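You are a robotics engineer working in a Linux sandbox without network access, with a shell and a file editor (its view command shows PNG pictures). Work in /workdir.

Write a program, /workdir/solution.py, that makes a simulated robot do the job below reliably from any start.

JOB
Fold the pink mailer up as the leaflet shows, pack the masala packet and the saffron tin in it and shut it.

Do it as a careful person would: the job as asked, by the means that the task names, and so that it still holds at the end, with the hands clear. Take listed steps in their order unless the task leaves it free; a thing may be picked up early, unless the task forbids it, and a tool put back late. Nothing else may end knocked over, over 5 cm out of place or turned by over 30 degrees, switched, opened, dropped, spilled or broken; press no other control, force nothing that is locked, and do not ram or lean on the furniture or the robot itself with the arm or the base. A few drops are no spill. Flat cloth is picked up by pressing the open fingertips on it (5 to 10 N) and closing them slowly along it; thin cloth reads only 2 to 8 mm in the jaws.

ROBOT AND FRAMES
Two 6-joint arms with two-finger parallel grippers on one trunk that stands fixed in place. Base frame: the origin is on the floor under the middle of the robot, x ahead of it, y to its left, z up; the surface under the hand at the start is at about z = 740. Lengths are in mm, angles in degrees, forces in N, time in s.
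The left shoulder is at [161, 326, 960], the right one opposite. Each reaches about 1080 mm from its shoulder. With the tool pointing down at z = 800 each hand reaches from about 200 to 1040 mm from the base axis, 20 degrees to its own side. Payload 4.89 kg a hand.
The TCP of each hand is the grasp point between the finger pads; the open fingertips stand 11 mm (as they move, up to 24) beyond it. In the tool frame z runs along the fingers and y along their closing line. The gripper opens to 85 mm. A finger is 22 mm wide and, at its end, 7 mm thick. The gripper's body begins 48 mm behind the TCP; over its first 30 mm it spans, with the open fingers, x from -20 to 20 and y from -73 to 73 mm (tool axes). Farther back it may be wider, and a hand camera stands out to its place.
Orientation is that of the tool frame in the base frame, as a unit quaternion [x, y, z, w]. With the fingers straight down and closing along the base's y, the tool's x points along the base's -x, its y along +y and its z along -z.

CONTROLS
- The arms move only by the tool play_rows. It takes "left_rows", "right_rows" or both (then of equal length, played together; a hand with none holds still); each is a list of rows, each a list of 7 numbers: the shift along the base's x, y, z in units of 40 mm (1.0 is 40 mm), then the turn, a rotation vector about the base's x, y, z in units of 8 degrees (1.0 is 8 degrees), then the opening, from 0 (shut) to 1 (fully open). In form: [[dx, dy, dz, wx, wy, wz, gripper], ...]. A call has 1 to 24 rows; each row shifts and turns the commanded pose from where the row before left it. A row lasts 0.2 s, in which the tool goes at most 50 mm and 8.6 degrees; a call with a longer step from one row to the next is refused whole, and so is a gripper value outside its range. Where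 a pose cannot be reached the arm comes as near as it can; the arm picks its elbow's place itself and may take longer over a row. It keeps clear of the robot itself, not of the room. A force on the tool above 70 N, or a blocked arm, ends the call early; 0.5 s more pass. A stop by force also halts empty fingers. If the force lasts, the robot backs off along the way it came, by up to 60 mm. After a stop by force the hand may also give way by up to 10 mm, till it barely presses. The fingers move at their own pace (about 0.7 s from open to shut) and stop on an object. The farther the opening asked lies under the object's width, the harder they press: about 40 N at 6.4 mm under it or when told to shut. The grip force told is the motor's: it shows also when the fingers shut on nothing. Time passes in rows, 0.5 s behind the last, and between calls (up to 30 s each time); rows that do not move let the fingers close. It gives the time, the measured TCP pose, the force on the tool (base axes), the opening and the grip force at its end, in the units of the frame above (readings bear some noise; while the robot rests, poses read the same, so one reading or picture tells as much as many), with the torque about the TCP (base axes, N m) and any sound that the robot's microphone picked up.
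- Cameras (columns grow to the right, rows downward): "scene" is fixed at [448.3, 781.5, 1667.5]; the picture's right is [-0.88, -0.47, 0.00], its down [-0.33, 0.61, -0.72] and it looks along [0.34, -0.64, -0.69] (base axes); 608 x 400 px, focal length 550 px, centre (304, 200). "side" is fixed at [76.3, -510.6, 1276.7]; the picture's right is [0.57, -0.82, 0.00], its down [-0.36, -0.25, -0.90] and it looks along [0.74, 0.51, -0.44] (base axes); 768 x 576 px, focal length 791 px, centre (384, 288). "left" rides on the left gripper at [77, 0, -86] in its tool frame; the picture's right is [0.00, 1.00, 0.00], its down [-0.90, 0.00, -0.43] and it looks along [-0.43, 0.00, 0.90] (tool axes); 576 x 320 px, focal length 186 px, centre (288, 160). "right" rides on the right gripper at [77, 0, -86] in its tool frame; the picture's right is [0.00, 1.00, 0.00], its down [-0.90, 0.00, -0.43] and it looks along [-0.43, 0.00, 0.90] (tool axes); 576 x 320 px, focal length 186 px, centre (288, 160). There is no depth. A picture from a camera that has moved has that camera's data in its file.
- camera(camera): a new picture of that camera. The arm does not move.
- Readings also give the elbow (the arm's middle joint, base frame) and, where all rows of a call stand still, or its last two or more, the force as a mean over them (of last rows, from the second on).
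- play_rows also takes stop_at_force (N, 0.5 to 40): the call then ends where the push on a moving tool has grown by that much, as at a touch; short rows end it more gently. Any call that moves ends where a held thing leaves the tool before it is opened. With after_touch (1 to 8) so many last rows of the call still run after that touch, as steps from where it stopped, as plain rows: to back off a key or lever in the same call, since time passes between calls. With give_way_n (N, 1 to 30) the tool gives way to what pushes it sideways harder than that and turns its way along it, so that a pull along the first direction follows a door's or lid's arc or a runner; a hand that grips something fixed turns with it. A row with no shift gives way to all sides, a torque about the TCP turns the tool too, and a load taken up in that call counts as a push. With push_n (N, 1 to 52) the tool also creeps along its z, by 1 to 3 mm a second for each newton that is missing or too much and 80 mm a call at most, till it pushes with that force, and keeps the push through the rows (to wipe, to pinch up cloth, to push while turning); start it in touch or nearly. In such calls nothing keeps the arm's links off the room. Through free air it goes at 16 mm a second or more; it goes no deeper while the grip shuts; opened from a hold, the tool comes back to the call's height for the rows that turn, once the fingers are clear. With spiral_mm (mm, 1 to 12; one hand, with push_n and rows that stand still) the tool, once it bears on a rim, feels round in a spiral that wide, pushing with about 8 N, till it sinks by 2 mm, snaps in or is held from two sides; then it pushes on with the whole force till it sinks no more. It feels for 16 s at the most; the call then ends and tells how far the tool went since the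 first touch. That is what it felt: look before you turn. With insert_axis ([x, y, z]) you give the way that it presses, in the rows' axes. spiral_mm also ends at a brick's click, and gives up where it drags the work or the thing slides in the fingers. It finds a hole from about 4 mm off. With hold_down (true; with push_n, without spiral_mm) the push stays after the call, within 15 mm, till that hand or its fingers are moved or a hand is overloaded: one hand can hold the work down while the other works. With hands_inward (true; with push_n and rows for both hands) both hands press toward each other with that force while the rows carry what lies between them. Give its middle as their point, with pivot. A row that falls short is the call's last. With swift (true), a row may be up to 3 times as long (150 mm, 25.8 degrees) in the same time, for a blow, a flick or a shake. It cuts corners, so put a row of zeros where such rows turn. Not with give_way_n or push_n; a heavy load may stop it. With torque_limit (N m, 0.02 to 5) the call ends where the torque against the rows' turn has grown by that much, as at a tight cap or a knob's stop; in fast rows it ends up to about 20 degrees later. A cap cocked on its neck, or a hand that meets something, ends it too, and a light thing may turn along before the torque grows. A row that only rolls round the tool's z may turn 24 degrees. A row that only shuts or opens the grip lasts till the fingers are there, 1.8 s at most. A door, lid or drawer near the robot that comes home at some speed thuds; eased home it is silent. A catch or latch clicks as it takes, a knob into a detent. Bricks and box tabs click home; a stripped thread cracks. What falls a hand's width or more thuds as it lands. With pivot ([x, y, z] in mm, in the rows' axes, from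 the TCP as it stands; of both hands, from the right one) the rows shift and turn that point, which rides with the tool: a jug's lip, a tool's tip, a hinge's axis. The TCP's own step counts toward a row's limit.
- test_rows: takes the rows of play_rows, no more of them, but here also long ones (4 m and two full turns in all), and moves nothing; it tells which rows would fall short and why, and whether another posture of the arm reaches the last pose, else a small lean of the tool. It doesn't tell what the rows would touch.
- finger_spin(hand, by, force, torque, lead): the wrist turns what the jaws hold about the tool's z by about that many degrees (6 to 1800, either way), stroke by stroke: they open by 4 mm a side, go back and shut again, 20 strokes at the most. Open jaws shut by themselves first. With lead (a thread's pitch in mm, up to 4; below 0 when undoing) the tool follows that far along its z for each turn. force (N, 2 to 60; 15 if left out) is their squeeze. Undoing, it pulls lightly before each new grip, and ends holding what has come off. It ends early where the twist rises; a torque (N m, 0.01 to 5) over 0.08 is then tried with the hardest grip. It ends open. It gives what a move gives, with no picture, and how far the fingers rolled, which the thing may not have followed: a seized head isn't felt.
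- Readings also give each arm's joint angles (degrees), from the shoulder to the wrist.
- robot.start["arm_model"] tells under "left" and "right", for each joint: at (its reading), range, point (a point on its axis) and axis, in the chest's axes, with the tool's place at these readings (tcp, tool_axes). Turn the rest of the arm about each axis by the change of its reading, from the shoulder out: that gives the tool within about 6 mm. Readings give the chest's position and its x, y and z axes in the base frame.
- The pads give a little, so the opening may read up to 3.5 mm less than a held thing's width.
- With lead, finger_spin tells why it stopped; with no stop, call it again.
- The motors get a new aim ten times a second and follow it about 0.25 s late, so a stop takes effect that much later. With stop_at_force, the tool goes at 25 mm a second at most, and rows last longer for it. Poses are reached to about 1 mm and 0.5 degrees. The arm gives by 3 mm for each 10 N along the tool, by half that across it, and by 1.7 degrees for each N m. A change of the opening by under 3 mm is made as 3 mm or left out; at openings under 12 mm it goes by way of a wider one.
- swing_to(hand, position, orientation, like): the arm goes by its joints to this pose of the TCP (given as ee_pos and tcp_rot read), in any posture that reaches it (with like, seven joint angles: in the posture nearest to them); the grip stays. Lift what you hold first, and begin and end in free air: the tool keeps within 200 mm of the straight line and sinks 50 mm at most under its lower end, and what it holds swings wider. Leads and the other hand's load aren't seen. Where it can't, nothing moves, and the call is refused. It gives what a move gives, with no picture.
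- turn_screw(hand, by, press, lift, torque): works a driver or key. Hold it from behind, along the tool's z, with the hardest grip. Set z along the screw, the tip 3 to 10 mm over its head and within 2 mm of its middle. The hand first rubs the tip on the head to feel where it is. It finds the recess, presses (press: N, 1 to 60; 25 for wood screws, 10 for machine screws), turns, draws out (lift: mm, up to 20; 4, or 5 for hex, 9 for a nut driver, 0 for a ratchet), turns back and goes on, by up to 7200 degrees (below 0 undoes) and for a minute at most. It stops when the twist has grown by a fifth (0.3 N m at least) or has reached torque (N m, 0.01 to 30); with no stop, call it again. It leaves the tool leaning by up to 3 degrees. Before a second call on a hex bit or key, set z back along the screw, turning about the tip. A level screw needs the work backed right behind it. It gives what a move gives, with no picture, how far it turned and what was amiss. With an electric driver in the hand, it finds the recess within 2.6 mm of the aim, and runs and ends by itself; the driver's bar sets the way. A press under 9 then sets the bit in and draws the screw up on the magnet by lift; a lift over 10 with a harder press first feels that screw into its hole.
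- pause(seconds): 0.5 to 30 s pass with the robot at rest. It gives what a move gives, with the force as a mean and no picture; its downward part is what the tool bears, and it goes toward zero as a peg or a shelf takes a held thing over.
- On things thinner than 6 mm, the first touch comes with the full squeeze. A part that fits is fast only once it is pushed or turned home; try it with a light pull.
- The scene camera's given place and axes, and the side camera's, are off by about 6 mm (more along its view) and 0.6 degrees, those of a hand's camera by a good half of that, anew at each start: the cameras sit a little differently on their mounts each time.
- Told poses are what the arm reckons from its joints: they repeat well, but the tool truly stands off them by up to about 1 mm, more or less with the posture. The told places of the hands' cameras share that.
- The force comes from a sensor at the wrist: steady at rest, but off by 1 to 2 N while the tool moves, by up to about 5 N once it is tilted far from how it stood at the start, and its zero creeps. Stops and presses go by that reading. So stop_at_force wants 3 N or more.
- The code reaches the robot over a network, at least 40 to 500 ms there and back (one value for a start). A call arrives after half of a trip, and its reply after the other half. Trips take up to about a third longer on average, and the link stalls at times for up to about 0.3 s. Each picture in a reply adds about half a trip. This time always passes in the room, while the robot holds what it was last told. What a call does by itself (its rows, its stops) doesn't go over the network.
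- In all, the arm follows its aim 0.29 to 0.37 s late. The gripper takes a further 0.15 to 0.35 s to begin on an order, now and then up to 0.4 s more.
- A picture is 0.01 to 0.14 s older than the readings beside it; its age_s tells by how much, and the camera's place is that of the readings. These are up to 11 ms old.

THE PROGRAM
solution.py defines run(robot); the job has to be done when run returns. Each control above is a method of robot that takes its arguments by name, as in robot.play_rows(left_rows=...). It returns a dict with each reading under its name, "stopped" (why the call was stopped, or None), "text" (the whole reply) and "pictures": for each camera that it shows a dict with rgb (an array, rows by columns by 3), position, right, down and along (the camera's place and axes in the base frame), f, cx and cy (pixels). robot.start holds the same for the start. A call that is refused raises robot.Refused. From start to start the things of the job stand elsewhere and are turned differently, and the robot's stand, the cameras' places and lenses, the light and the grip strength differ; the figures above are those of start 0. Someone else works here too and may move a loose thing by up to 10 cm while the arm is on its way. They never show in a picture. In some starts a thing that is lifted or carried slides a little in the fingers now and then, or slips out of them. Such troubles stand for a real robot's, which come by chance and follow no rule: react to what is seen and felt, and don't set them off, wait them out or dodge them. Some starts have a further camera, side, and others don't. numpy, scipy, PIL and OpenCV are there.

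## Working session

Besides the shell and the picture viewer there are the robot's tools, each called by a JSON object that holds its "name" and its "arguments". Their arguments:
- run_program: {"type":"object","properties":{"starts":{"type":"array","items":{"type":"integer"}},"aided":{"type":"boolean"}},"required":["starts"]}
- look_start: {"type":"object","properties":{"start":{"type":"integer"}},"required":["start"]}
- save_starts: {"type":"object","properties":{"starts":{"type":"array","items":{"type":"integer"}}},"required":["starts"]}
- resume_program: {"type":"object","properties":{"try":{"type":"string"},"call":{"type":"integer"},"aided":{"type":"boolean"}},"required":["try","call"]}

Start 0 reads:
t: 0.0
left_ee_pos: [413.9, 602.5, 1045.2]
left_tcp_rot: [0.0, 1.0, 0.0, 0.0]
left_force: [0.0, 0.0, 0.0]
left_torque: [0.0, 0.0, 0.0]
left_gripper_width: 85.2
left_finger_force: 0.0
left_joint angles: [-47.0, -14.7, 0.0, 117.1, 102.3, 90.0, -46.9]
left_elbow: [-8.1, 336.0, 1370.9]
right_ee_pos: [614.0, -249.5, 1054.9]
right_tcp_rot: [0.0, 1.0, 0.0, -0.001]
right_force: [0.0, 0.0, 0.0]
right_torque: [0.0, 0.0, 0.0]
right_gripper_width: 85.2
right_finger_force: 0.0
right_joint angles: [3.7, 10.9, 0.0, 90.9, 101.7, 90.0, 3.7]
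right_elbow: [139.8, -408.0, 1376.9]
chest position: [-0.0, 0.0, 960.0]
chest axes: [[1.0, -0.0002, 0.0], [0.0002, 1.0, 0.0], [0.0, 0.0, 1.0]]
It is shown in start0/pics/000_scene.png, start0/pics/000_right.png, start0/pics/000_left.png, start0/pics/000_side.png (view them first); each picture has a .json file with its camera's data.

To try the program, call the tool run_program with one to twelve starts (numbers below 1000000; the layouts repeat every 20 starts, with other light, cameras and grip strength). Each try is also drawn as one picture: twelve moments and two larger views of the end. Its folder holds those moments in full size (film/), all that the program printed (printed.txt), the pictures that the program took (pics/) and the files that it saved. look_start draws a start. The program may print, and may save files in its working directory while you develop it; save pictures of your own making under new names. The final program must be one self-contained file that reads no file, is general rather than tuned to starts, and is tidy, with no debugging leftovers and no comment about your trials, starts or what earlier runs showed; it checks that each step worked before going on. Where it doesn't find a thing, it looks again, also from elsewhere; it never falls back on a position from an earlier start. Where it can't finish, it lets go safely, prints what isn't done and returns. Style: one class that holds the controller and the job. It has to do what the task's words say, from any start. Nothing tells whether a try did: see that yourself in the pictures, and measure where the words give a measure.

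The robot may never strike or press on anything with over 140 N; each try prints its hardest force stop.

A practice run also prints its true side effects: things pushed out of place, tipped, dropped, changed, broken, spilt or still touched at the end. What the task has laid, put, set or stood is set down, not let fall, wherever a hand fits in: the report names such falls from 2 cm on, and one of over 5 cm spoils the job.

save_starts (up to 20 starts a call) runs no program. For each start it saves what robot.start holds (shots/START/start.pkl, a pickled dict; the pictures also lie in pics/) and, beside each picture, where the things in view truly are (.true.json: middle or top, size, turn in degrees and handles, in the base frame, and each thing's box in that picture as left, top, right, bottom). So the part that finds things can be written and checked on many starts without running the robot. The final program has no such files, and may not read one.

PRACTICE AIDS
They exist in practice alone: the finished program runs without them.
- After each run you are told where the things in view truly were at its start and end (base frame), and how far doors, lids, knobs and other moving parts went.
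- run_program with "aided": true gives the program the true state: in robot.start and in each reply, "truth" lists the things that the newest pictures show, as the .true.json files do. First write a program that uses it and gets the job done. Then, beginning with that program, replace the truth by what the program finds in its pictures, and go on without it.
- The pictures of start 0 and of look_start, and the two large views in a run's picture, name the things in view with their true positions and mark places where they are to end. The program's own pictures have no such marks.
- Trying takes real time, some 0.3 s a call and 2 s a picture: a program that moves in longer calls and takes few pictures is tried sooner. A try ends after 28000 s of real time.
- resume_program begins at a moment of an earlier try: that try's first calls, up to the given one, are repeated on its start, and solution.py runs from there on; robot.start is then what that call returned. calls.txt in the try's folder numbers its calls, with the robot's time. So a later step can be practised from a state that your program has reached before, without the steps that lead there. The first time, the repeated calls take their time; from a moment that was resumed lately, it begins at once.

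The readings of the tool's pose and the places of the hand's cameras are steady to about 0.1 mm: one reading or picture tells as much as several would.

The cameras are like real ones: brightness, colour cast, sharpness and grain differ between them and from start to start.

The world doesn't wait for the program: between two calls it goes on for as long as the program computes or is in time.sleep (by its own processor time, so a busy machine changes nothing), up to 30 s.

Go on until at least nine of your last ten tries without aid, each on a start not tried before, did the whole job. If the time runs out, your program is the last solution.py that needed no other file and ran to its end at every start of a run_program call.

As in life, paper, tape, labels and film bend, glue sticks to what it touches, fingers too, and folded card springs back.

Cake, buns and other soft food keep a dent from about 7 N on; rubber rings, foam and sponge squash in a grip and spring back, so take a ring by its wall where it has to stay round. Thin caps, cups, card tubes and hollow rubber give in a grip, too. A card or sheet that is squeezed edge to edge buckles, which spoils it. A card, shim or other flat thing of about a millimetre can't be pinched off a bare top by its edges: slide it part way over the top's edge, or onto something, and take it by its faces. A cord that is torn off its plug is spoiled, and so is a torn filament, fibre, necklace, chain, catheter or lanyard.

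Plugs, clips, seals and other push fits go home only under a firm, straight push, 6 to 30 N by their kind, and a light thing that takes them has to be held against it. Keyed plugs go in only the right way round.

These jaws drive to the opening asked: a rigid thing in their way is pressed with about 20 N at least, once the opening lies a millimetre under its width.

```bash
cd /workdir; ls -laR . | head -50; cat start0/pics/*.json; nproc; free -g; python3 -V
```

```text
.:
total 16
drwxr-xr-x  4 agent agent 4096 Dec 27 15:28 .
drwxr-xr-x 22 root  root  4096 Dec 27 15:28 ..
drwxr-xr-x  2 agent agent 4096 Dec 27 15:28 pics
drwxr-xr-x  3 agent agent 4096 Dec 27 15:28 start0

./pics:
total 8
drwxr-xr-x 2 agent agent 4096 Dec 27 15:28 .
drwxr-xr-x 4 agent agent 4096 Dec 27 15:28 ..

./start0:
total 12
drwxr-xr-x 3 agent agent 4096 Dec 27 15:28 .
drwxr-xr-x 4 agent agent 4096 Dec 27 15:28 ..
drwxr-xr-x 2 agent agent 4096 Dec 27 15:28 pics

./start0/pics:
total 1372
drwxr-xr-x 2 agent agent   4096 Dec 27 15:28 .
drwxr-xr-x 3 agent agent   4096 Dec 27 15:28 ..
-rw-r--r-- 1 agent agent    192 Jan  1  1970 000_left.json
-rw-r--r-- 1 agent agent 261728 Jan  1  1970 000_left.png
-rw-r--r-- 1 agent agent    194 Jan  1  1970 000_right.json
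-rw-r--r-- 1 agent agent 221800 Jan  1  1970 000_right.png
-rw-r--r-- 1 agent agent    196 Jan  1  1970 000_scene.json
-rw-r--r-- 1 agent agent 354230 Jan  1  1970 000_scene.png
-rw-r--r-- 1 agent agent    196 Jan  1  1970 000_side.json
-rw-r--r-- 1 agent agent 533130 Jan  1  1970 000_side.png
{"position": [337.0, 602.2, 1130.5], "right": [-0.0, 1.0, -0.0002], "down": [0.9031, 0.0001, 0.4294], "along": [0.4294, -0.0002, -0.9031], "f": 185.6, "cx": 288.0, "cy": 160.0, "age_s": 0.048}{"position": [537.8, -248.1, 1140.4], "right": [-0.0004, 1.0, 0.0006], "down": [0.9038, 0.0001, 0.4279], "along": [0.4279, 0.0007, -0.9038], "f": 185.6, "cx": 288.0, "cy": 160.0, "age_s": 0.021}{"position": [448.3, 781.5, 1667.5], "right": [-0.8804, -0.4743, 0.0], "down": [-0.3271, 0.6072, -0.7241], "along": [0.3435, -0.6375, -0.6897], "f": 549.5, "cx": 304.0, "cy": 200.0, "age_s": 0.09}{"position": [76.3, -510.6, 1276.7], "right": [0.5703, -0.8215, 0.0], "down": [-0.3612, -0.2507, -0.8982], "along": [0.7378, 0.5122, -0.4397], "f": 791.3, "cx": 384.0, "cy": 288.0, "age_s": 0.116}2
               total        used        free      shared  buff/cache   available
Mem:               3           0           3           0           0           3
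Swap:              0           0           0
Python 3.13.15
```

View /workdir/start0/pics/000_scene.png

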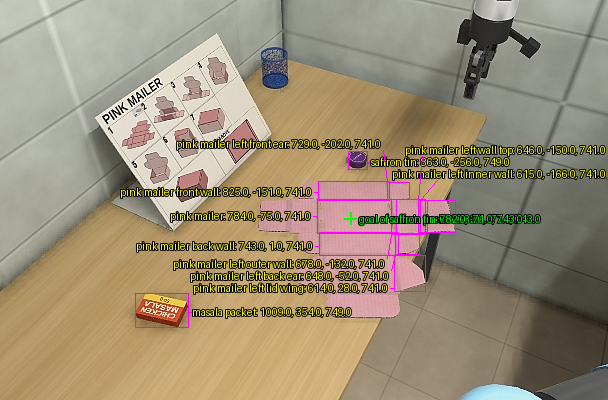

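View /workdir/start0/pics/000_side.png

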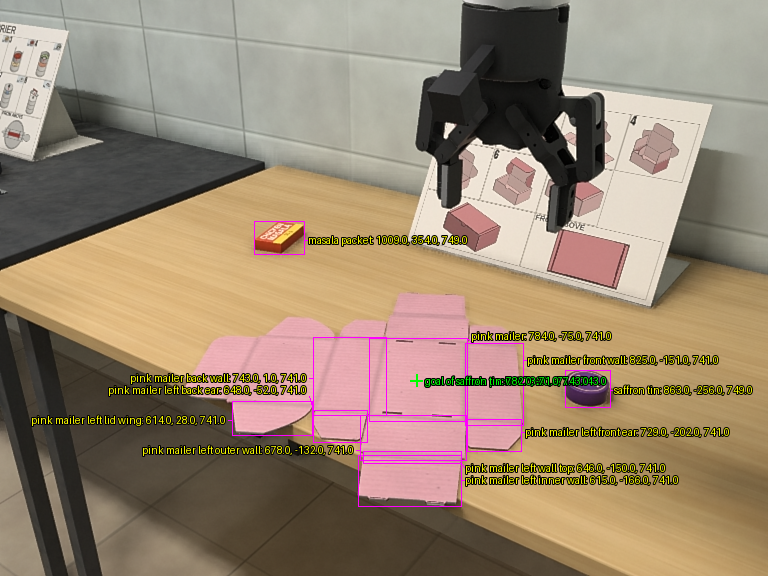

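View /workdir/start0/pics/000_left.png

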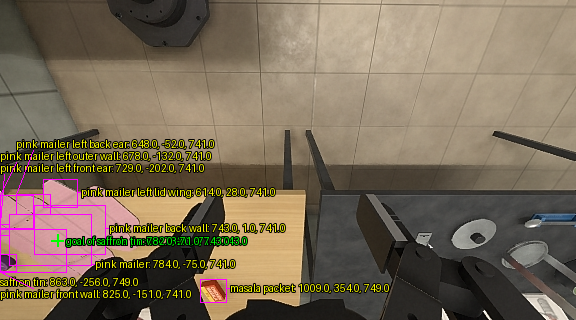

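View /workdir/start0/pics/000_right.png

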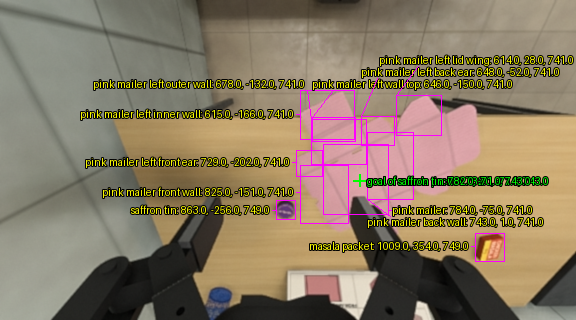

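{"name": "save_starts", "arguments": {"starts": [0,1,2,3,4,5,6,7,8,9,10,11,12,13,14,15,16,17,18,19]}}

```text
shots/0: start.pkl, pics/000_scene.true.json, pics/000_right.true.json, pics/000_left.true.json, pics/000_side.true.json
shots/1: start.pkl, pics/000_scene.true.json, pics/000_right.true.json, pics/000_left.true.json, pics/000_side.true.json
shots/2: start.pkl, pics/000_scene.true.json, pics/000_right.true.json, pics/000_left.true.json, pics/000_side.true.json
shots/3: start.pkl, pics/000_scene.true.json, pics/000_right.true.json, pics/000_left.true.json, pics/000_side.true.json
shots/4: start.pkl, pics/000_scene.true.json, pics/000_right.true.json, pics/000_left.true.json, pics/000_side.true.json
shots/5: start.pkl, pics/000_scene.true.json, pics/000_right.true.json, pics/000_left.true.json, pics/000_side.true.json
shots/6: start.pkl, pics/000_scene.true.json, pics/000_right.true.json, pics/000_left.true.json, pics/000_side.true.json
shots/7: start.pkl, pics/000_scene.true.json, pics/000_right.true.json, pics/000_left.true.json, pics/000_side.true.json
shots/8: start.pkl, pics/000_scene.true.json, pics/000_right.true.json, pics/000_left.true.json, pics/000_side.true.json
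shots/9: start.pkl, pics/000_scene.true.json, pics/000_right.true.json, pics/000_left.true.json, pics/000_side.true.json
shots/10: start.pkl, pics/000_scene.true.json, pics/000_right.true.json, pics/000_left.true.json, pics/000_side.true.json
shots/11: start.pkl, pics/000_scene.true.json, pics/000_right.true.json, pics/000_left.true.json, pics/000_side.true.json
shots/12: start.pkl, pics/000_scene.true.json, pics/000_right.true.json, pics/000_left.true.json, pics/000_side.true.json
shots/13: start.pkl, pics/000_scene.true.json, pics/000_right.true.json, pics/000_left.true.json, pics/000_side.true.json
shots/14: start.pkl, pics/000_scene.true.json, pics/000_right.true.json, pics/000_left.true.json, pics/000_side.true.json
shots/15: start.pkl, pics/000_scene.true.json, pics/000_right.true.json, pics/000_left.true.json, pics/000_side.true.json
shots/16: start.pkl, pics/000_scene.true.json, pics/000_right.true.json, pics/000_left.true.json, pics/000_side.true.json
shots/17: start.pkl, pics/000_scene.true.json, pics/000_right.true.json, pics/000_left.true.json, pics/000_side.true.json
shots/18: start.pkl, pics/000_scene.true.json, pics/000_right.true.json, pics/000_left.true.json, pics/000_side.true.json
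shots/19: start.pkl, pics/000_scene.true.json, pics/000_right.true.json, pics/000_left.true.json, pics/000_side.true.json
```

```bash
cd /workdir; ls -R shots/0; for f in shots/0/pics/*.true.json; do echo $f; cat $f; echo; done; python3 -c "
import pickle
d=pickle.load(open('shots/0/start.pkl','rb'))
for k,v in d.items():
    if k=='pictures':
        for c,p in v.items(): print(c,{a:(b if a!='rgb' else b.shape) for a,b in p.items()})
    else: print(k,v)
"; pip list 2>/dev/null
```

```text
shots/0:
pics
start.pkl

shots/0/pics:
000_left.json
000_left.png
000_left.true.json
000_right.json
000_right.png
000_right.true.json
000_scene.json
000_scene.png
000_scene.true.json
000_side.json
000_side.png
000_side.true.json
shots/0/pics/000_left.true.json
{"time_s": 0.0, "things": [{"name": "pink mailer", "centre": [784.0, -75.0, 741.0], "size": [176.0, 108.0, 3.0], "yaw": 28.0, "tilt": 0, "foot_top_z": [740.0, 743.0], "box": [9, 214, 91, 265]}, {"name": "masala packet", "centre": [1009.0, 354.0, 749.0], "size": [88.0, 50.0, 19.0], "yaw": 14.0, "tilt": 0, "foot_top_z": [740.0, 759.0], "box": [200, 279, 226, 302]}, {"name": "pink mailer inside", "top": [782.0, -71.0, 743.0], "size": [132.0, 81.0], "yaw": 28.0}, {"name": "saffron tin", "centre": [863.0, -256.0, 749.0], "size": [50.0, 50.0, 19.0], "yaw": -104.0, "tilt": 0, "foot_top_z": [740.0, 759.0], "box": [0, 254, 16, 271]}, {"name": "pink mailer left inner wall", "centre": [615.0, -166.0, 741.0], "handles": [[594.0, -178.0, 741.0]], "moves": "turns", "axis": [-0.48, 0.88, 0.0], "pivot": [643.0, -151.0, 741.0], "now": -0.0, "shut_open": [90.0, 0.0]}, {"name": "pink mailer left wall top", "centre": [646.0, -150.0, 741.0], "moves": "turns", "axis": [-0.48, 0.88, 0.0], "pivot": [649.0, -148.0, 741.0], "now": -0.0, "shut_open": [90.0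, 0.0]}, {"name": "pink mailer left front ear", "centre": [729.0, -202.0, 741.0], "handles": [[711.0, -207.0, 741.0]], "moves": "turns", "axis": [-0.48, 0.88, 0.0], "pivot": [751.0, -192.0, 741.0], "now": -0.0, "shut_open": [90.0, 0.0], "box": [0, 224, 9, 235]}, {"name": "pink mailer left outer wall", "centre": [678.0, -132.0, 741.0], "moves": "turns", "axis": [-0.48, 0.88, 0.0], "pivot": [706.0, -117.0, 741.0], "now": -0.0, "shut_open": [90.0, 0.0], "box": [0, 195, 33, 228]}, {"name": "pink mailer left back ear", "centre": [648.0, -52.0, 741.0], "handles": [[634.0, -64.0, 741.0]], "moves": "turns", "axis": [-0.48, 0.88, 0.0], "pivot": [668.0, -39.0, 741.0], "now": 0.0, "shut_open": [90.0, 0.0], "box": [16, 194, 50, 214]}, {"name": "pink mailer front wall", "centre": [825.0, -151.0, 741.0], "moves": "turns", "axis": [-0.88, -0.48, 0.0], "pivot": [810.0, -122.0, 741.0], "now": 0.0, "shut_open": [90.0, 0.0], "box": [0, 229, 66, 272]}, {"name": "pink mailer left lid wing", "centre": [614.0, 28.0, 741.0], "handles": [[588.0, 25.0, 741.0]], "moves": "turns", "axis": [-0.48, 0.88, 0.0], "pivot": [635.0, 38.0, 741.0], "now": 0.0, "shut_open": [90.0, 0.0], "box": [43, 179, 77, 207]}, {"name": "pink mailer back wall", "centre": [743.0, 1.0, 741.0], "moves": "turns", "axis": [0.88, 0.48, 0.0], "pivot": [758.0, -27.0, 741.0], "now": -0.0, "shut_open": [90.0, 0.0], "box": [34, 205, 105, 254]}]}
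shots/0/pics/000_right.true.json
{"time_s": 0.0, "things": [{"name": "pink mailer", "centre": [784.0, -75.0, 741.0], "size": [176.0, 108.0, 3.0], "yaw": 28.0, "tilt": 0, "foot_top_z": [740.0, 743.0], "box": [323, 144, 388, 214]}, {"name": "masala packet", "centre": [1009.0, 354.0, 749.0], "size": [88.0, 50.0, 19.0], "yaw": 14.0, "tilt": 0, "foot_top_z": [740.0, 759.0], "box": [475, 233, 504, 261]}, {"name": "pink mailer inside", "top": [782.0, -71.0, 743.0], "size": [132.0, 81.0], "yaw": 28.0}, {"name": "saffron tin", "centre": [863.0, -256.0, 749.0], "size": [50.0, 50.0, 19.0], "yaw": -104.0, "tilt": 0, "foot_top_z": [740.0, 759.0], "box": [276, 200, 295, 219]}, {"name": "pink mailer left inner wall", "centre": [615.0, -166.0, 741.0], "handles": [[594.0, -178.0, 741.0]], "moves": "turns", "axis": [-0.48, 0.88, 0.0], "pivot": [643.0, -151.0, 741.0], "now": -0.0, "shut_open": [90.0, 0.0], "box": [300, 90, 354, 139]}, {"name": "pink mailer left wall top", "centre": [646.0, -150.0, 741.0], "moves": "turns", "axis": [-0.48, 0.88, 0.0], "pivot": [649.0, -148.0, 741.0], "now": -0.0, "shut_open": [90.0, 0.0], "box": [312, 117, 355, 141]}, {"name": "pink mailer left front ear", "centre": [729.0, -202.0, 741.0], "handles": [[711.0, -207.0, 741.0]], "moves": "turns", "axis": [-0.48, 0.88, 0.0], "pivot": [751.0, -192.0, 741.0], "now": -0.0, "shut_open": [90.0, 0.0], "box": [296, 150, 322, 176]}, {"name": "pink mailer left outer wall", "centre": [678.0, -132.0, 741.0], "moves": "turns", "axis": [-0.48, 0.88, 0.0], "pivot": [706.0, -117.0, 741.0], "now": -0.0, "shut_open": [90.0, 0.0], "box": [311, 119, 366, 164]}, {"name": "pink mailer left back ear", "centre": [648.0, -52.0, 741.0], "handles": [[634.0, -64.0, 741.0]], "moves": "turns", "axis": [-0.48, 0.88, 0.0], "pivot": [668.0, -39.0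, 741.0], "now": 0.0, "shut_open": [90.0, 0.0], "box": [361, 116, 394, 145]}, {"name": "pink mailer front wall", "centre": [825.0, -151.0, 741.0], "moves": "turns", "axis": [-0.88, -0.48, 0.0], "pivot": [810.0, -122.0, 741.0], "now": 0.0, "shut_open": [90.0, 0.0], "box": [300, 165, 348, 223]}, {"name": "pink mailer left lid wing", "centre": [614.0, 28.0, 741.0], "handles": [[588.0, 25.0, 741.0]], "moves": "turns", "axis": [-0.48, 0.88, 0.0], "pivot": [635.0, 38.0, 741.0], "now": 0.0, "shut_open": [90.0, 0.0], "box": [396, 95, 441, 135]}, {"name": "pink mailer back wall", "centre": [743.0, 1.0, 741.0], "moves": "turns", "axis": [0.88, 0.48, 0.0], "pivot": [758.0, -27.0, 741.0], "now": -0.0, "shut_open": [90.0, 0.0], "box": [367, 132, 413, 199]}]}
shots/0/pics/000_scene.true.json
{"time_s": 0.0, "things": [{"name": "pink mailer", "centre": [784.0, -75.0, 741.0], "size": [176.0, 108.0, 3.0], "yaw": 28.0, "tilt": 0, "foot_top_z": [740.0, 743.0], "box": [317, 199, 396, 233]}, {"name": "masala packet", "centre": [1009.0, 354.0, 749.0], "size": [88.0, 50.0, 19.0], "yaw": 14.0, "tilt": 0, "foot_top_z": [740.0, 759.0], "box": [135, 293, 188, 327]}, {"name": "pink mailer inside", "top": [782.0, -71.0, 743.0], "size": [132.0, 81.0], "yaw": 28.0}, {"name": "saffron tin", "centre": [863.0, -256.0, 749.0], "size": [50.0, 50.0, 19.0], "yaw": -104.0, "tilt": 0, "foot_top_z": [740.0, 759.0], "box": [348, 151, 367, 169]}, {"name": "pink mailer left inner wall", "centre": [615.0, -166.0, 741.0], "handles": [[594.0, -178.0, 741.0]], "moves": "turns", "axis": [-0.48, 0.88, 0.0], "pivot": [643.0, -151.0, 741.0], "now": -0.0, "shut_open": [90.0, 0.0], "box": [420, 200, 455, 232]}, {"name": "pink mailer left wall top", "centre": [646.0, -150.0, 741.0], "moves": "turns", "axis": [-0.48, 0.88, 0.0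], "pivot": [649.0, -148.0, 741.0], "now": -0.0, "shut_open": [90.0, 0.0], "box": [418, 200, 427, 232]}, {"name": "pink mailer left front ear", "centre": [729.0, -202.0, 741.0], "handles": [[711.0, -207.0, 741.0]], "moves": "turns", "axis": [-0.48, 0.88, 0.0], "pivot": [751.0, -192.0, 741.0], "now": -0.0, "shut_open": [90.0, 0.0], "box": [387, 182, 409, 199]}, {"name": "pink mailer left outer wall", "centre": [678.0, -132.0, 741.0], "moves": "turns", "axis": [-0.48, 0.88, 0.0], "pivot": [706.0, -117.0, 741.0], "now": -0.0, "shut_open": [90.0, 0.0], "box": [391, 199, 425, 234]}, {"name": "pink mailer left back ear", "centre": [648.0, -52.0, 741.0], "handles": [[634.0, -64.0, 741.0]], "moves": "turns", "axis": [-0.48, 0.88, 0.0], "pivot": [668.0, -39.0, 741.0], "now": 0.0, "shut_open": [90.0, 0.0], "box": [395, 233, 419, 254]}, {"name": "pink mailer front wall", "centre": [825.0, -151.0, 741.0], "moves": "turns", "axis": [-0.88, -0.48, 0.0], "pivot": [810.0, -122.0, 741.0], "now": 0.0, "shut_open": [90.0, 0.0], "box": [318, 181, 389, 200]}, {"name": "pink mailer left lid wing", "centre": [614.0, 28.0, 741.0], "handles": [[588.0, 25.0, 741.0]], "moves": "turns", "axis": [-0.48, 0.88, 0.0], "pivot": [635.0, 38.0, 741.0], "now": 0.0, "shut_open": [90.0, 0.0], "box": [394, 255, 425, 291]}, {"name": "pink mailer back wall", "centre": [743.0, 1.0, 741.0], "moves": "turns", "axis": [0.88, 0.48, 0.0], "pivot": [758.0, -27.0, 741.0], "now": -0.0, "shut_open": [90.0, 0.0], "box": [319, 232, 398, 255]}]}
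shots/0/pics/000_side.true.json
{"time_s": 0.0, "things": [{"name": "pink mailer", "centre": [784.0, -75.0, 741.0], "size": [176.0, 108.0, 3.0], "yaw": 28.0, "tilt": 0, "foot_top_z": [740.0, 743.0], "box": [369, 338, 467, 421]}, {"name": "masala packet", "centre": [1009.0, 354.0, 749.0], "size": [88.0, 50.0, 19.0], "yaw": 14.0, "tilt": 0, "foot_top_z": [740.0, 759.0], "box": [254, 221, 304, 254]}, {"name": "pink mailer inside", "top": [782.0, -71.0, 743.0], "size": [132.0, 81.0], "yaw": 28.0}, {"name": "saffron tin", "centre": [863.0, -256.0, 749.0], "size": [50.0, 50.0, 19.0], "yaw": -104.0, "tilt": 0, "foot_top_z": [740.0, 759.0], "box": [565, 370, 610, 407]}, {"name": "pink mailer left inner wall", "centre": [615.0, -166.0, 741.0], "handles": [[594.0, -178.0, 741.0]], "moves": "turns", "axis": [-0.48, 0.88, 0.0], "pivot": [643.0, -151.0, 741.0], "now": -0.0, "shut_open": [90.0, 0.0], "box": [358, 455, 461, 506]}, {"name": "pink mailer left wall top", "centre": [646.0, -150.0, 741.0], "moves": "turns", "axis": [-0.48, 0.88, 0.0], "pivot": [649.0, -148.0, 741.0], "now": -0.0, "shut_open": [90.0, 0.0], "box": [363, 451, 461, 463]}, {"name": "pink mailer left front ear", "centre": [729.0, -202.0, 741.0], "handles": [[711.0, -207.0, 741.0]], "moves": "turns", "axis": [-0.48, 0.88, 0.0], "pivot": [751.0, -192.0, 741.0], "now": -0.0, "shut_open": [90.0, 0.0], "box": [467, 419, 521, 451]}, {"name": "pink mailer left outer wall", "centre": [678.0, -132.0, 741.0], "moves": "turns", "axis": [-0.48, 0.88, 0.0], "pivot": [706.0, -117.0, 741.0], "now": -0.0, "shut_open": [90.0, 0.0], "box": [360, 415, 466, 460]}, {"name": "pink mailer left back ear", "centre": [648.0, -52.0, 741.0], "handles": [[634.0, -64.0, 741.0]], "moves": "turns", "axis": [-0.48, 0.88, 0.0], "pivot": [668.0, -39.0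, 741.0], "now": 0.0, "shut_open": [90.0, 0.0], "box": [313, 410, 367, 442]}, {"name": "pink mailer front wall", "centre": [825.0, -151.0, 741.0], "moves": "turns", "axis": [-0.88, -0.48, 0.0], "pivot": [810.0, -122.0, 741.0], "now": 0.0, "shut_open": [90.0, 0.0], "box": [465, 343, 523, 425]}, {"name": "pink mailer left lid wing", "centre": [614.0, 28.0, 741.0], "handles": [[588.0, 25.0, 741.0]], "moves": "turns", "axis": [-0.48, 0.88, 0.0], "pivot": [635.0, 38.0, 741.0], "now": 0.0, "shut_open": [90.0, 0.0], "box": [232, 401, 312, 435]}, {"name": "pink mailer back wall", "centre": [743.0, 1.0, 741.0], "moves": "turns", "axis": [0.88, 0.48, 0.0], "pivot": [758.0, -27.0, 741.0], "now": -0.0, "shut_open": [90.0, 0.0], "box": [313, 337, 386, 415]}]}
stopped None
text t: 0.0
left_ee_pos: [413.9, 602.5, 1045.2]
left_tcp_rot: [0.0, 1.0, 0.0, 0.0]
left_force: [0.0, 0.0, 0.0]
left_torque: [0.0, 0.0, 0.0]
left_gripper_width: 85.2
left_finger_force: 0.0
left_joint angles: [-47.0, -14.7, 0.0, 117.1, 102.3, 90.0, -46.9]
left_elbow: [-8.1, 336.0, 1370.9]
right_ee_pos: [614.0, -249.5, 1054.9]
right_tcp_rot: [0.0, 1.0, 0.0, -0.001]
right_force: [0.0, 0.0, 0.0]
right_torque: [0.0, 0.0, 0.0]
right_gripper_width: 85.2
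right_finger_force: 0.0
right_joint angles: [3.7, 10.9, 0.0, 90.9, 101.7, 90.0, 3.7]
right_elbow: [139.8, -408.0, 1376.9]
chest position: [-0.0, 0.0, 960.0]
chest axes: [[1.0, -0.0002, 0.0], [0.0002, 1.0, 0.0], [0.0, 0.0, 1.0]]
t 0.0
left_ee_pos [413.9, 602.5, 1045.2]
left_tcp_rot [0.0, 1.0, 0.0, 0.0]
left_force [0.0, 0.0, 0.0]
left_torque [0.0, 0.0, 0.0]
left_gripper_width 85.2
left_finger_force 0.0
left_joint angles [-47.0, -14.7, 0.0, 117.1, 102.3, 90.0, -46.9]
left_elbow [-8.1, 336.0, 1370.9]
right_ee_pos [614.0, -249.5, 1054.9]
right_tcp_rot [0.0, 1.0, 0.0, -0.001]
right_force [0.0, 0.0, 0.0]
right_torque [0.0, 0.0, 0.0]
right_gripper_width 85.2
right_finger_force 0.0
right_joint angles [3.7, 10.9, 0.0, 90.9, 101.7, 90.0, 3.7]
right_elbow [139.8, -408.0, 1376.9]
chest position [-0.0, 0.0, 960.0]
chest axes [[1.0, -0.0002, 0.0], [0.0002, 1.0, 0.0], [0.0, 0.0, 1.0]]
scene {'position': array([ 448.3,  781.5, 1667.5]), 'right': array([-0.8804, -0.4743,  0.    ]), 'down': array([-0.3271,  0.6072, -0.7241]), 'along': array([ 0.3435, -0.6375, -0.6897]), 'f': 549.5, 'cx': 304.0, 'cy': 200.0, 'age_s': 0.09, 'rgb': (400, 608, 3)}
right {'position': array([ 537.8, -248.1, 1140.4]), 'right': array([-4.e-04,  1.e+00,  6.e-04]), 'down': array([9.038e-01, 1.000e-04, 4.279e-01]), 'along': array([ 4.279e-01,  7.000e-04, -9.038e-01]), 'f': 185.6, 'cx': 288.0, 'cy': 160.0, 'age_s': 0.021, 'rgb': (320, 576, 3)}
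left {'position': array([ 337. ,  602.2, 1130.5]), 'right': array([-0.e+00,  1.e+00, -2.e-04]), 'down': array([9.031e-01, 1.000e-04, 4.294e-01]), 'along': array([ 4.294e-01, -2.000e-04, -9.031e-01]), 'f': 185.6, 'cx': 288.0, 'cy': 160.0, 'age_s': 0.048, 'rgb': (320, 576, 3)}
side {'position': array([  76.3, -510.6, 1276.7]), 'right': array([ 0.5703, -0.8215,  0.    ]), 'down': array([-0.3612, -0.2507, -0.8982]), 'along': array([ 0.7378,  0.5122, -0.4397]), 'f': 791.3, 'cx': 384.0, 'cy': 288.0, 'age_s': 0.116, 'rgb': (576, 768, 3)}
arm_model {'left': {'at': [-46.98, -14.72, 0.0, 117.06, 102.31, 89.98, -46.95], 'range': [[-170.0, 170.0], [-95.0, 112.0], [0.0, 0.0], [2.0, 164.0], [-66.0, 273.0], [-170.0, 170.0], [-175.0, 175.0]], 'point': [[60.0, 420.0, 0.0], [160.9, 325.8, 0.0], [160.9, 325.8, 0.0], [-8.5, 336.3, 411.1], [252.7, 616.3, 327.2], [345.6, 529.6, 327.2], [413.8, 602.7, 227.2]], 'axis': [[0.0, 0.0, -1.0], [-0.7311, 0.6822, 0.0], [0.0, 0.0, 0.0], [-0.7311, 0.6822, 0.0], [0.7311, -0.6822, 0.0], [0.6822, 0.7311, -0.0006], [0.0001, 0.0007, 1.0]], 'slides': [False, False, False, False, False, False, False], 'tcp': [413.8, 602.6, 85.1], 'tool_axes': [[-1.0, -0.0006, 0.0001], [-0.0006, 1.0, -0.0007], [-0.0001, -0.0007, -1.0]]}, 'right': {'at': [3.73, 10.95, 0.0, 90.85, 101.69, 89.98, 3.67], 'range': [[-170.0, 170.0], [-95.0, 112.0], [0.0, 0.0], [2.0, 164.0], [-66.0, 273.0], [-170.0, 170.0], [-175.0, 175.0]], 'point': [[60.0, -420.0, 0.0], [51.0, -282.3, 0.0], [51.0, -282.3, 0.0], [140.1, -407.8, 417.3], [523.0, -382.8, 337.1], [514.7, -256.1, 337.1], [614.3, -249.5, 236.9]], 'axis': [[0.0, 0.0, 1.0], [-0.0651, 0.9979, 0.0], [0.0, 0.0, 0.0], [-0.0651, 0.9979, 0.0], [0.0651, -0.9979, 0.0], [-0.9979, -0.0651, 0.0019], [-0.0019, 0.0003, -1.0]], 'slides': [False, False, False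, False, False, False, False], 'tcp': [614.1, -249.5, 94.9], 'tool_axes': [[-1.0, -0.001, 0.0019], [-0.001, 1.0, 0.0003], [-0.0019, 0.0003, -1.0]]}}
```

```bash
cd /workdir; python3 -c "
import pickle,json,glob
for s in range(20):
    d=pickle.load(open(f'shots/{s}/start.pkl','rb'))
    th={}
    for f in glob.glob(f'shots/{s}/pics/*.true.json'):
        for t in json.load(open(f))['things']: th[t['name']]=t
    m=th['pink mailer']
    print(s,list(d['pictures']), 'mailer',m['centre'],m['size'],m['yaw'])
    for k in th:
        if not k.startswith('pink mailer'): print('     ',k,th[k].get('centre'),th[k].get('size'),th[k].get('yaw'))
    print('     ',[k[12:] for k in th if k.startswith('pink mailer')], d['left_ee_pos'],d['right_ee_pos'],d['chest position'])
"; python3 -c "import cv2,scipy,numpy;print(cv2.__version__,scipy.__version__,numpy.__version__)"; python3 -c "import mujoco" ; python3 -c "import matplotlib"
```

```text
0 ['scene', 'right', 'left', 'side'] mailer [784.0, -75.0, 741.0] [176.0, 108.0, 3.0] 28.0
      masala packet [1009.0, 354.0, 749.0] [88.0, 50.0, 19.0] 14.0
      saffron tin [863.0, -256.0, 749.0] [50.0, 50.0, 19.0] -104.0
      ['', 'inside', 'left inner wall', 'left wall top', 'left front ear', 'left outer wall', 'left back ear', 'front wall', 'left lid wing', 'back wall'] [413.9, 602.5, 1045.2] [614.0, -249.5, 1054.9] [-0.0, 0.0, 960.0]
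1 ['scene', 'right', 'left', 'side'] mailer [719.0, 15.0, 741.0] [176.0, 108.0, 3.0] -112.0
      masala packet [824.0, 294.0, 749.0] [88.0, 50.0, 19.0] 30.0
      saffron tin [733.0, -262.0, 749.0] [50.0, 50.0, 19.0] -19.0
      ['', 'inside', 'left front ear', 'right inner wall', 'right wall top', 'left inner wall', 'left wall top', 'right front ear', 'left outer wall', 'front wall', 'right outer wall', 'right back ear', 'left back ear', 'right lid wing'] [595.9, 269.2, 1018.9] [519.4, -210.7, 1045.6] [0.0, -0.0, 959.9]
2 ['scene', 'right', 'left', 'side'] mailer [786.0, -184.0, 741.0] [176.0, 108.0, 3.0] -12.0
      masala packet [796.0, 249.0, 749.0] [88.0, 50.0, 19.0] 111.0
      saffron tin [815.0, -430.0, 749.0] [50.0, 50.0, 19.0] -132.0
      ['', 'inside', 'left front ear', 'left inner wall', 'left wall top', 'front wall', 'left outer wall', 'left lid wing', 'left back ear', 'right front ear', 'tuck flap', 'lid'] [542.3, 140.6, 1037.7] [546.2, -379.7, 990.2] [0.2, -0.0, 960.1]
3 ['scene', 'right', 'left', 'side'] mailer [848.0, 31.0, 741.0] [176.0, 108.0, 3.0] 50.0
      masala packet [753.0, 338.0, 749.0] [88.0, 50.0, 19.0] -120.0
      saffron tin [815.0, -307.0, 749.0] [50.0, 50.0, 19.0] -15.0
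      ['', 'inside', 'tuck flap', 'right lid wing', 'lid', 'left lid wing', 'back wall', 'right back ear', 'left inner wall', 'left wall top', 'left back ear', 'left outer wall', 'right outer wall', 'right wall top'] [659.6, 260.7, 1049.3] [567.2, -242.4, 1061.6] [-0.0, 0.2, 960.1]
4 ['scene', 'right', 'left', 'side'] mailer [734.0, -31.0, 741.0] [176.0, 108.0, 3.0] -73.0
      masala packet [805.0, 284.0, 749.0] [88.0, 50.0, 19.0] 86.0
      saffron tin [905.0, -335.0, 749.0] [50.0, 50.0, 19.0] -39.0
      ['', 'inside', 'left inner wall', 'left wall top', 'left outer wall', 'left back ear', 'left front ear', 'left lid wing', 'right inner wall', 'right front ear', 'right wall top', 'back wall', 'right outer wall', 'front wall'] [702.8, 207.3, 987.4] [695.6, -322.2, 1045.0] [0.2, 0.3, 960.0]
5 ['scene', 'right', 'left', 'side'] mailer [806.0, 127.0, 741.0] [176.0, 108.0, 3.0] 176.0
      masala packet [646.0, 343.0, 749.0] [88.0, 50.0, 19.0] 122.0
      saffron tin [632.0, -144.0, 749.0] [50.0, 50.0, 19.0] 7.0
      ['', 'inside', 'right front ear', 'right inner wall', 'right wall top', 'right outer wall', 'front wall', 'right back ear', 'right lid wing', 'left front ear', 'back wall', 'tuck flap', 'lid', 'left outer wall'] [626.3, 311.6, 973.9] [547.1, -123.2, 1072.4] [-0.0, -0.0, 960.0]
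6 ['scene', 'right', 'left', 'side'] mailer [744.0, 56.0, 741.0] [176.0, 108.0, 3.0] -123.0
      masala packet [719.0, 286.0, 749.0] [88.0, 50.0, 19.0] -35.0
      saffron tin [838.0, -333.0, 749.0] [50.0, 50.0, 19.0] 179.0
      ['', 'inside', 'right inner wall', 'right wall top', 'right outer wall', 'right back ear', 'right front ear', 'front wall', 'left front ear', 'right lid wing'] [496.7, 259.8, 1081.4] [578.1, -218.4, 1071.3] [-0.0, -0.1, 960.1]
7 ['scene', 'right', 'left', 'side'] mailer [859.0, 27.0, 741.0] [176.0, 108.0, 3.0] 57.0
      masala packet [817.0, 444.0, 749.0] [88.0, 50.0, 19.0] -34.0
      saffron tin [888.0, -304.0, 749.0] [50.0, 50.0, 19.0] -4.0
      ['', 'inside', 'left inner wall', 'left wall top', 'left outer wall', 'left back ear', 'tuck flap', 'left lid wing', 'left front ear', 'right lid wing', 'lid', 'back wall', 'front wall'] [564.4, 313.2, 1061.7] [657.4, -177.5, 1050.2] [0.1, -0.1, 960.2]
8 ['scene', 'right', 'left', 'side'] mailer [728.0, 59.0, 741.0] [176.0, 108.0, 3.0] -81.0
      masala packet [708.0, 436.0, 749.0] [88.0, 50.0, 19.0] -122.0
      saffron tin [791.0, -247.0, 749.0] [50.0, 50.0, 19.0] 7.0
      ['', 'inside', 'right front ear', 'left inner wall', 'right inner wall', 'left wall top', 'right wall top', 'left outer wall', 'right outer wall', 'left front ear', 'left back ear', 'front wall', 'left lid wing', 'right back ear'] [664.5, 342.3, 1038.6] [574.6, -227.7, 992.7] [0.0, -0.0, 960.0]
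9 ['scene', 'right', 'left', 'side'] mailer [730.0, -14.0, 741.0] [176.0, 108.0, 3.0] -113.0
      masala packet [890.0, 203.0, 749.0] [88.0, 50.0, 19.0] 120.0
      saffron tin [682.0, -319.0, 749.0] [50.0, 50.0, 19.0] 155.0
      ['', 'inside', 'right inner wall', 'right wall top', 'right outer wall', 'right back ear', 'left front ear', 'right front ear', 'right lid wing', 'front wall', 'back wall', 'left outer wall', 'left wall top', 'left inner wall'] [520.4, 210.7, 1043.4] [649.0, -273.7, 1044.2] [-0.0, 0.1, 960.0]
10 ['scene', 'right', 'left', 'side'] mailer [744.0, -82.0, 741.0] [176.0, 108.0, 3.0] -112.0
      masala packet [812.0, 245.0, 749.0] [88.0, 50.0, 19.0] 65.0
      saffron tin [727.0, -380.0, 749.0] [50.0, 50.0, 19.0] -177.0
      ['', 'inside', 'right inner wall', 'right wall top', 'right outer wall', 'right back ear', 'right front ear', 'left front ear', 'right lid wing', 'front wall', 'left inner wall', 'left wall top', 'left outer wall', 'back wall'] [599.5, 166.8, 1071.7] [653.0, -353.4, 1022.2] [-0.2, 0.0, 960.0]
11 ['scene', 'right', 'left', 'side'] mailer [819.0, -128.0, 741.0] [176.0, 108.0, 3.0] 32.0
      masala packet [998.0, 270.0, 749.0] [88.0, 50.0, 19.0] 46.0
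      saffron tin [915.0, -359.0, 749.0] [50.0, 50.0, 19.0] -171.0
      ['', 'inside', 'left inner wall', 'left wall top', 'left outer wall', 'left front ear', 'left back ear'] [428.1, 574.3, 1107.3] [535.9, -336.8, 1081.5] [-0.1, 0.1, 960.2]
12 ['scene', 'right', 'left', 'side'] mailer [743.0, 6.0, 741.0] [176.0, 108.0, 3.0] -120.0
      masala packet [795.0, 307.0, 749.0] [88.0, 50.0, 19.0] 122.0
      saffron tin [808.0, -295.0, 749.0] [50.0, 50.0, 19.0] -176.0
      ['', 'inside', 'left front ear', 'right inner wall', 'left inner wall', 'left wall top', 'right wall top', 'right back ear', 'left outer wall', 'right lid wing', 'front wall', 'right outer wall', 'left back ear', 'right front ear'] [691.3, 246.4, 1034.6] [710.3, -332.4, 1010.9] [-0.0, -0.0, 960.1]
13 ['scene', 'right', 'left', 'side'] mailer [744.0, -123.0, 741.0] [176.0, 108.0, 3.0] -66.0
      masala packet [672.0, 368.0, 749.0] [88.0, 50.0, 19.0] 178.0
      saffron tin [707.0, -341.0, 749.0] [50.0, 50.0, 19.0] 14.0
      ['', 'inside', 'right front ear', 'front wall', 'left front ear', 'right outer wall', 'left inner wall', 'right wall top', 'right inner wall', 'left wall top', 'left outer wall', 'right back ear', 'left back ear', 'back wall'] [539.1, 155.2, 1077.3] [535.8, -304.6, 996.7] [-0.0, -0.1, 960.0]
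14 ['scene', 'right', 'left', 'side'] mailer [817.0, -49.0, 741.0] [176.0, 108.0, 3.0] 131.0
      masala packet [792.0, 262.0, 749.0] [88.0, 50.0, 19.0] -102.0
      saffron tin [868.0, -378.0, 749.0] [50.0, 50.0, 19.0] 48.0
      ['', 'inside', 'tuck flap', 'right inner wall', 'lid', 'right lid wing', 'right wall top', 'left lid wing', 'right back ear', 'right outer wall', 'back wall', 'right front ear', 'left back ear'] [541.3, 146.4, 1066.1] [541.9, -245.6, 1064.0] [0.1, 0.1, 960.0]
15 ['scene', 'right', 'left', 'side'] mailer [765.0, 0.0, 741.0] [176.0, 108.0, 3.0] -62.0
      masala packet [925.0, 355.0, 749.0] [88.0, 50.0, 19.0] 72.0
      saffron tin [729.0, -289.0, 749.0] [50.0, 50.0, 19.0] 132.0
      ['', 'inside', 'left inner wall', 'left wall top', 'left outer wall', 'front wall', 'right front ear', 'left front ear', 'left back ear', 'left lid wing', 'right outer wall', 'right wall top', 'right inner wall', 'back wall'] [622.5, 270.2, 1021.3] [533.4, -172.2, 1011.8] [0.0, -0.1, 960.0]
16 ['scene', 'right', 'left', 'side'] mailer [735.0, 29.0, 741.0] [176.0, 108.0, 3.0] -69.0
      masala packet [851.0, 347.0, 749.0] [88.0, 50.0, 19.0] -101.0
      saffron tin [782.0, -314.0, 749.0] [50.0, 50.0, 19.0] 38.0
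      ['', 'inside', 'left inner wall', 'left wall top', 'left outer wall', 'right front ear', 'left back ear', 'left front ear', 'front wall', 'right outer wall', 'right wall top', 'left lid wing', 'right inner wall', 'back wall'] [645.6, 311.8, 1008.2] [583.1, -174.5, 1034.0] [0.0, 0.0, 959.8]
17 ['scene', 'right', 'left', 'side'] mailer [746.0, -22.0, 741.0] [176.0, 108.0, 3.0] -115.0
      masala packet [736.0, 315.0, 749.0] [88.0, 50.0, 19.0] -145.0
      saffron tin [823.0, -350.0, 749.0] [50.0, 50.0, 19.0] -1.0
      ['', 'inside', 'right inner wall', 'right wall top', 'right outer wall', 'left front ear', 'right back ear', 'right front ear', 'left inner wall', 'right lid wing', 'left wall top', 'front wall', 'left outer wall', 'back wall'] [592.0, 298.0, 1032.1] [634.3, -277.8, 1062.6] [-0.1, -0.1, 960.0]
18 ['scene', 'right', 'left', 'side'] mailer [805.0, 92.0, 741.0] [176.0, 108.0, 3.0] 151.0
      masala packet [837.0, 305.0, 749.0] [88.0, 50.0, 19.0] -86.0
      saffron tin [829.0, -378.0, 749.0] [50.0, 50.0, 19.0] -178.0
      ['', 'inside', 'right inner wall', 'right wall top', 'right front ear', 'right outer wall', 'tuck flap', 'right back ear', 'front wall', 'lid', 'right lid wing', 'left lid wing', 'back wall'] [623.9, 328.9, 978.3] [572.5, -255.7, 1045.6] [-0.1, 0.2, 960.1]
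19 ['scene', 'right', 'left', 'side'] mailer [738.0, 51.0, 741.0] [176.0, 108.0, 3.0] -103.0
      masala packet [955.0, 361.0, 749.0] [88.0, 50.0, 19.0] -166.0
      saffron tin [786.0, -242.0, 749.0] [50.0, 50.0, 19.0] 154.0
      ['', 'inside', 'right front ear', 'left front ear', 'right inner wall', 'right wall top', 'right outer wall', 'left inner wall', 'left wall top', 'left outer wall', 'front wall', 'right back ear', 'left back ear'] [558.2, 315.1, 1038.7] [545.1, -131.0, 1059.9] [-0.0, -0.0, 960.1]
4.12.0 1.16.1 2.3.5Traceback (most recent call last):
  File "<string>", line 1, in <module>
    import matplotlib
ModuleNotFoundError: No module named 'matplotlib'
```

```bash
cd /workdir; mkdir -p v; python3 -c "
import pickle,cv2,numpy as np
for part in range(2):
  ims=[]
  for s in range(part*9,part*9+9):
    d=pickle.load(open(f'shots/{s}/start.pkl','rb'))
    im=cv2.resize(d['pictures']['scene']['rgb'][:,:,::-1],(608,400)).copy()
    cv2.putText(im,str(s),(5,25),0,0.8,(0,0,255),2)
    ims.append(im)
  cv2.imwrite(f'v/scenes{part}.png',np.vstack([np.hstack(ims[i*3:i*3+3]) for i in range(3)]))
"
```

```text
(no output)
```

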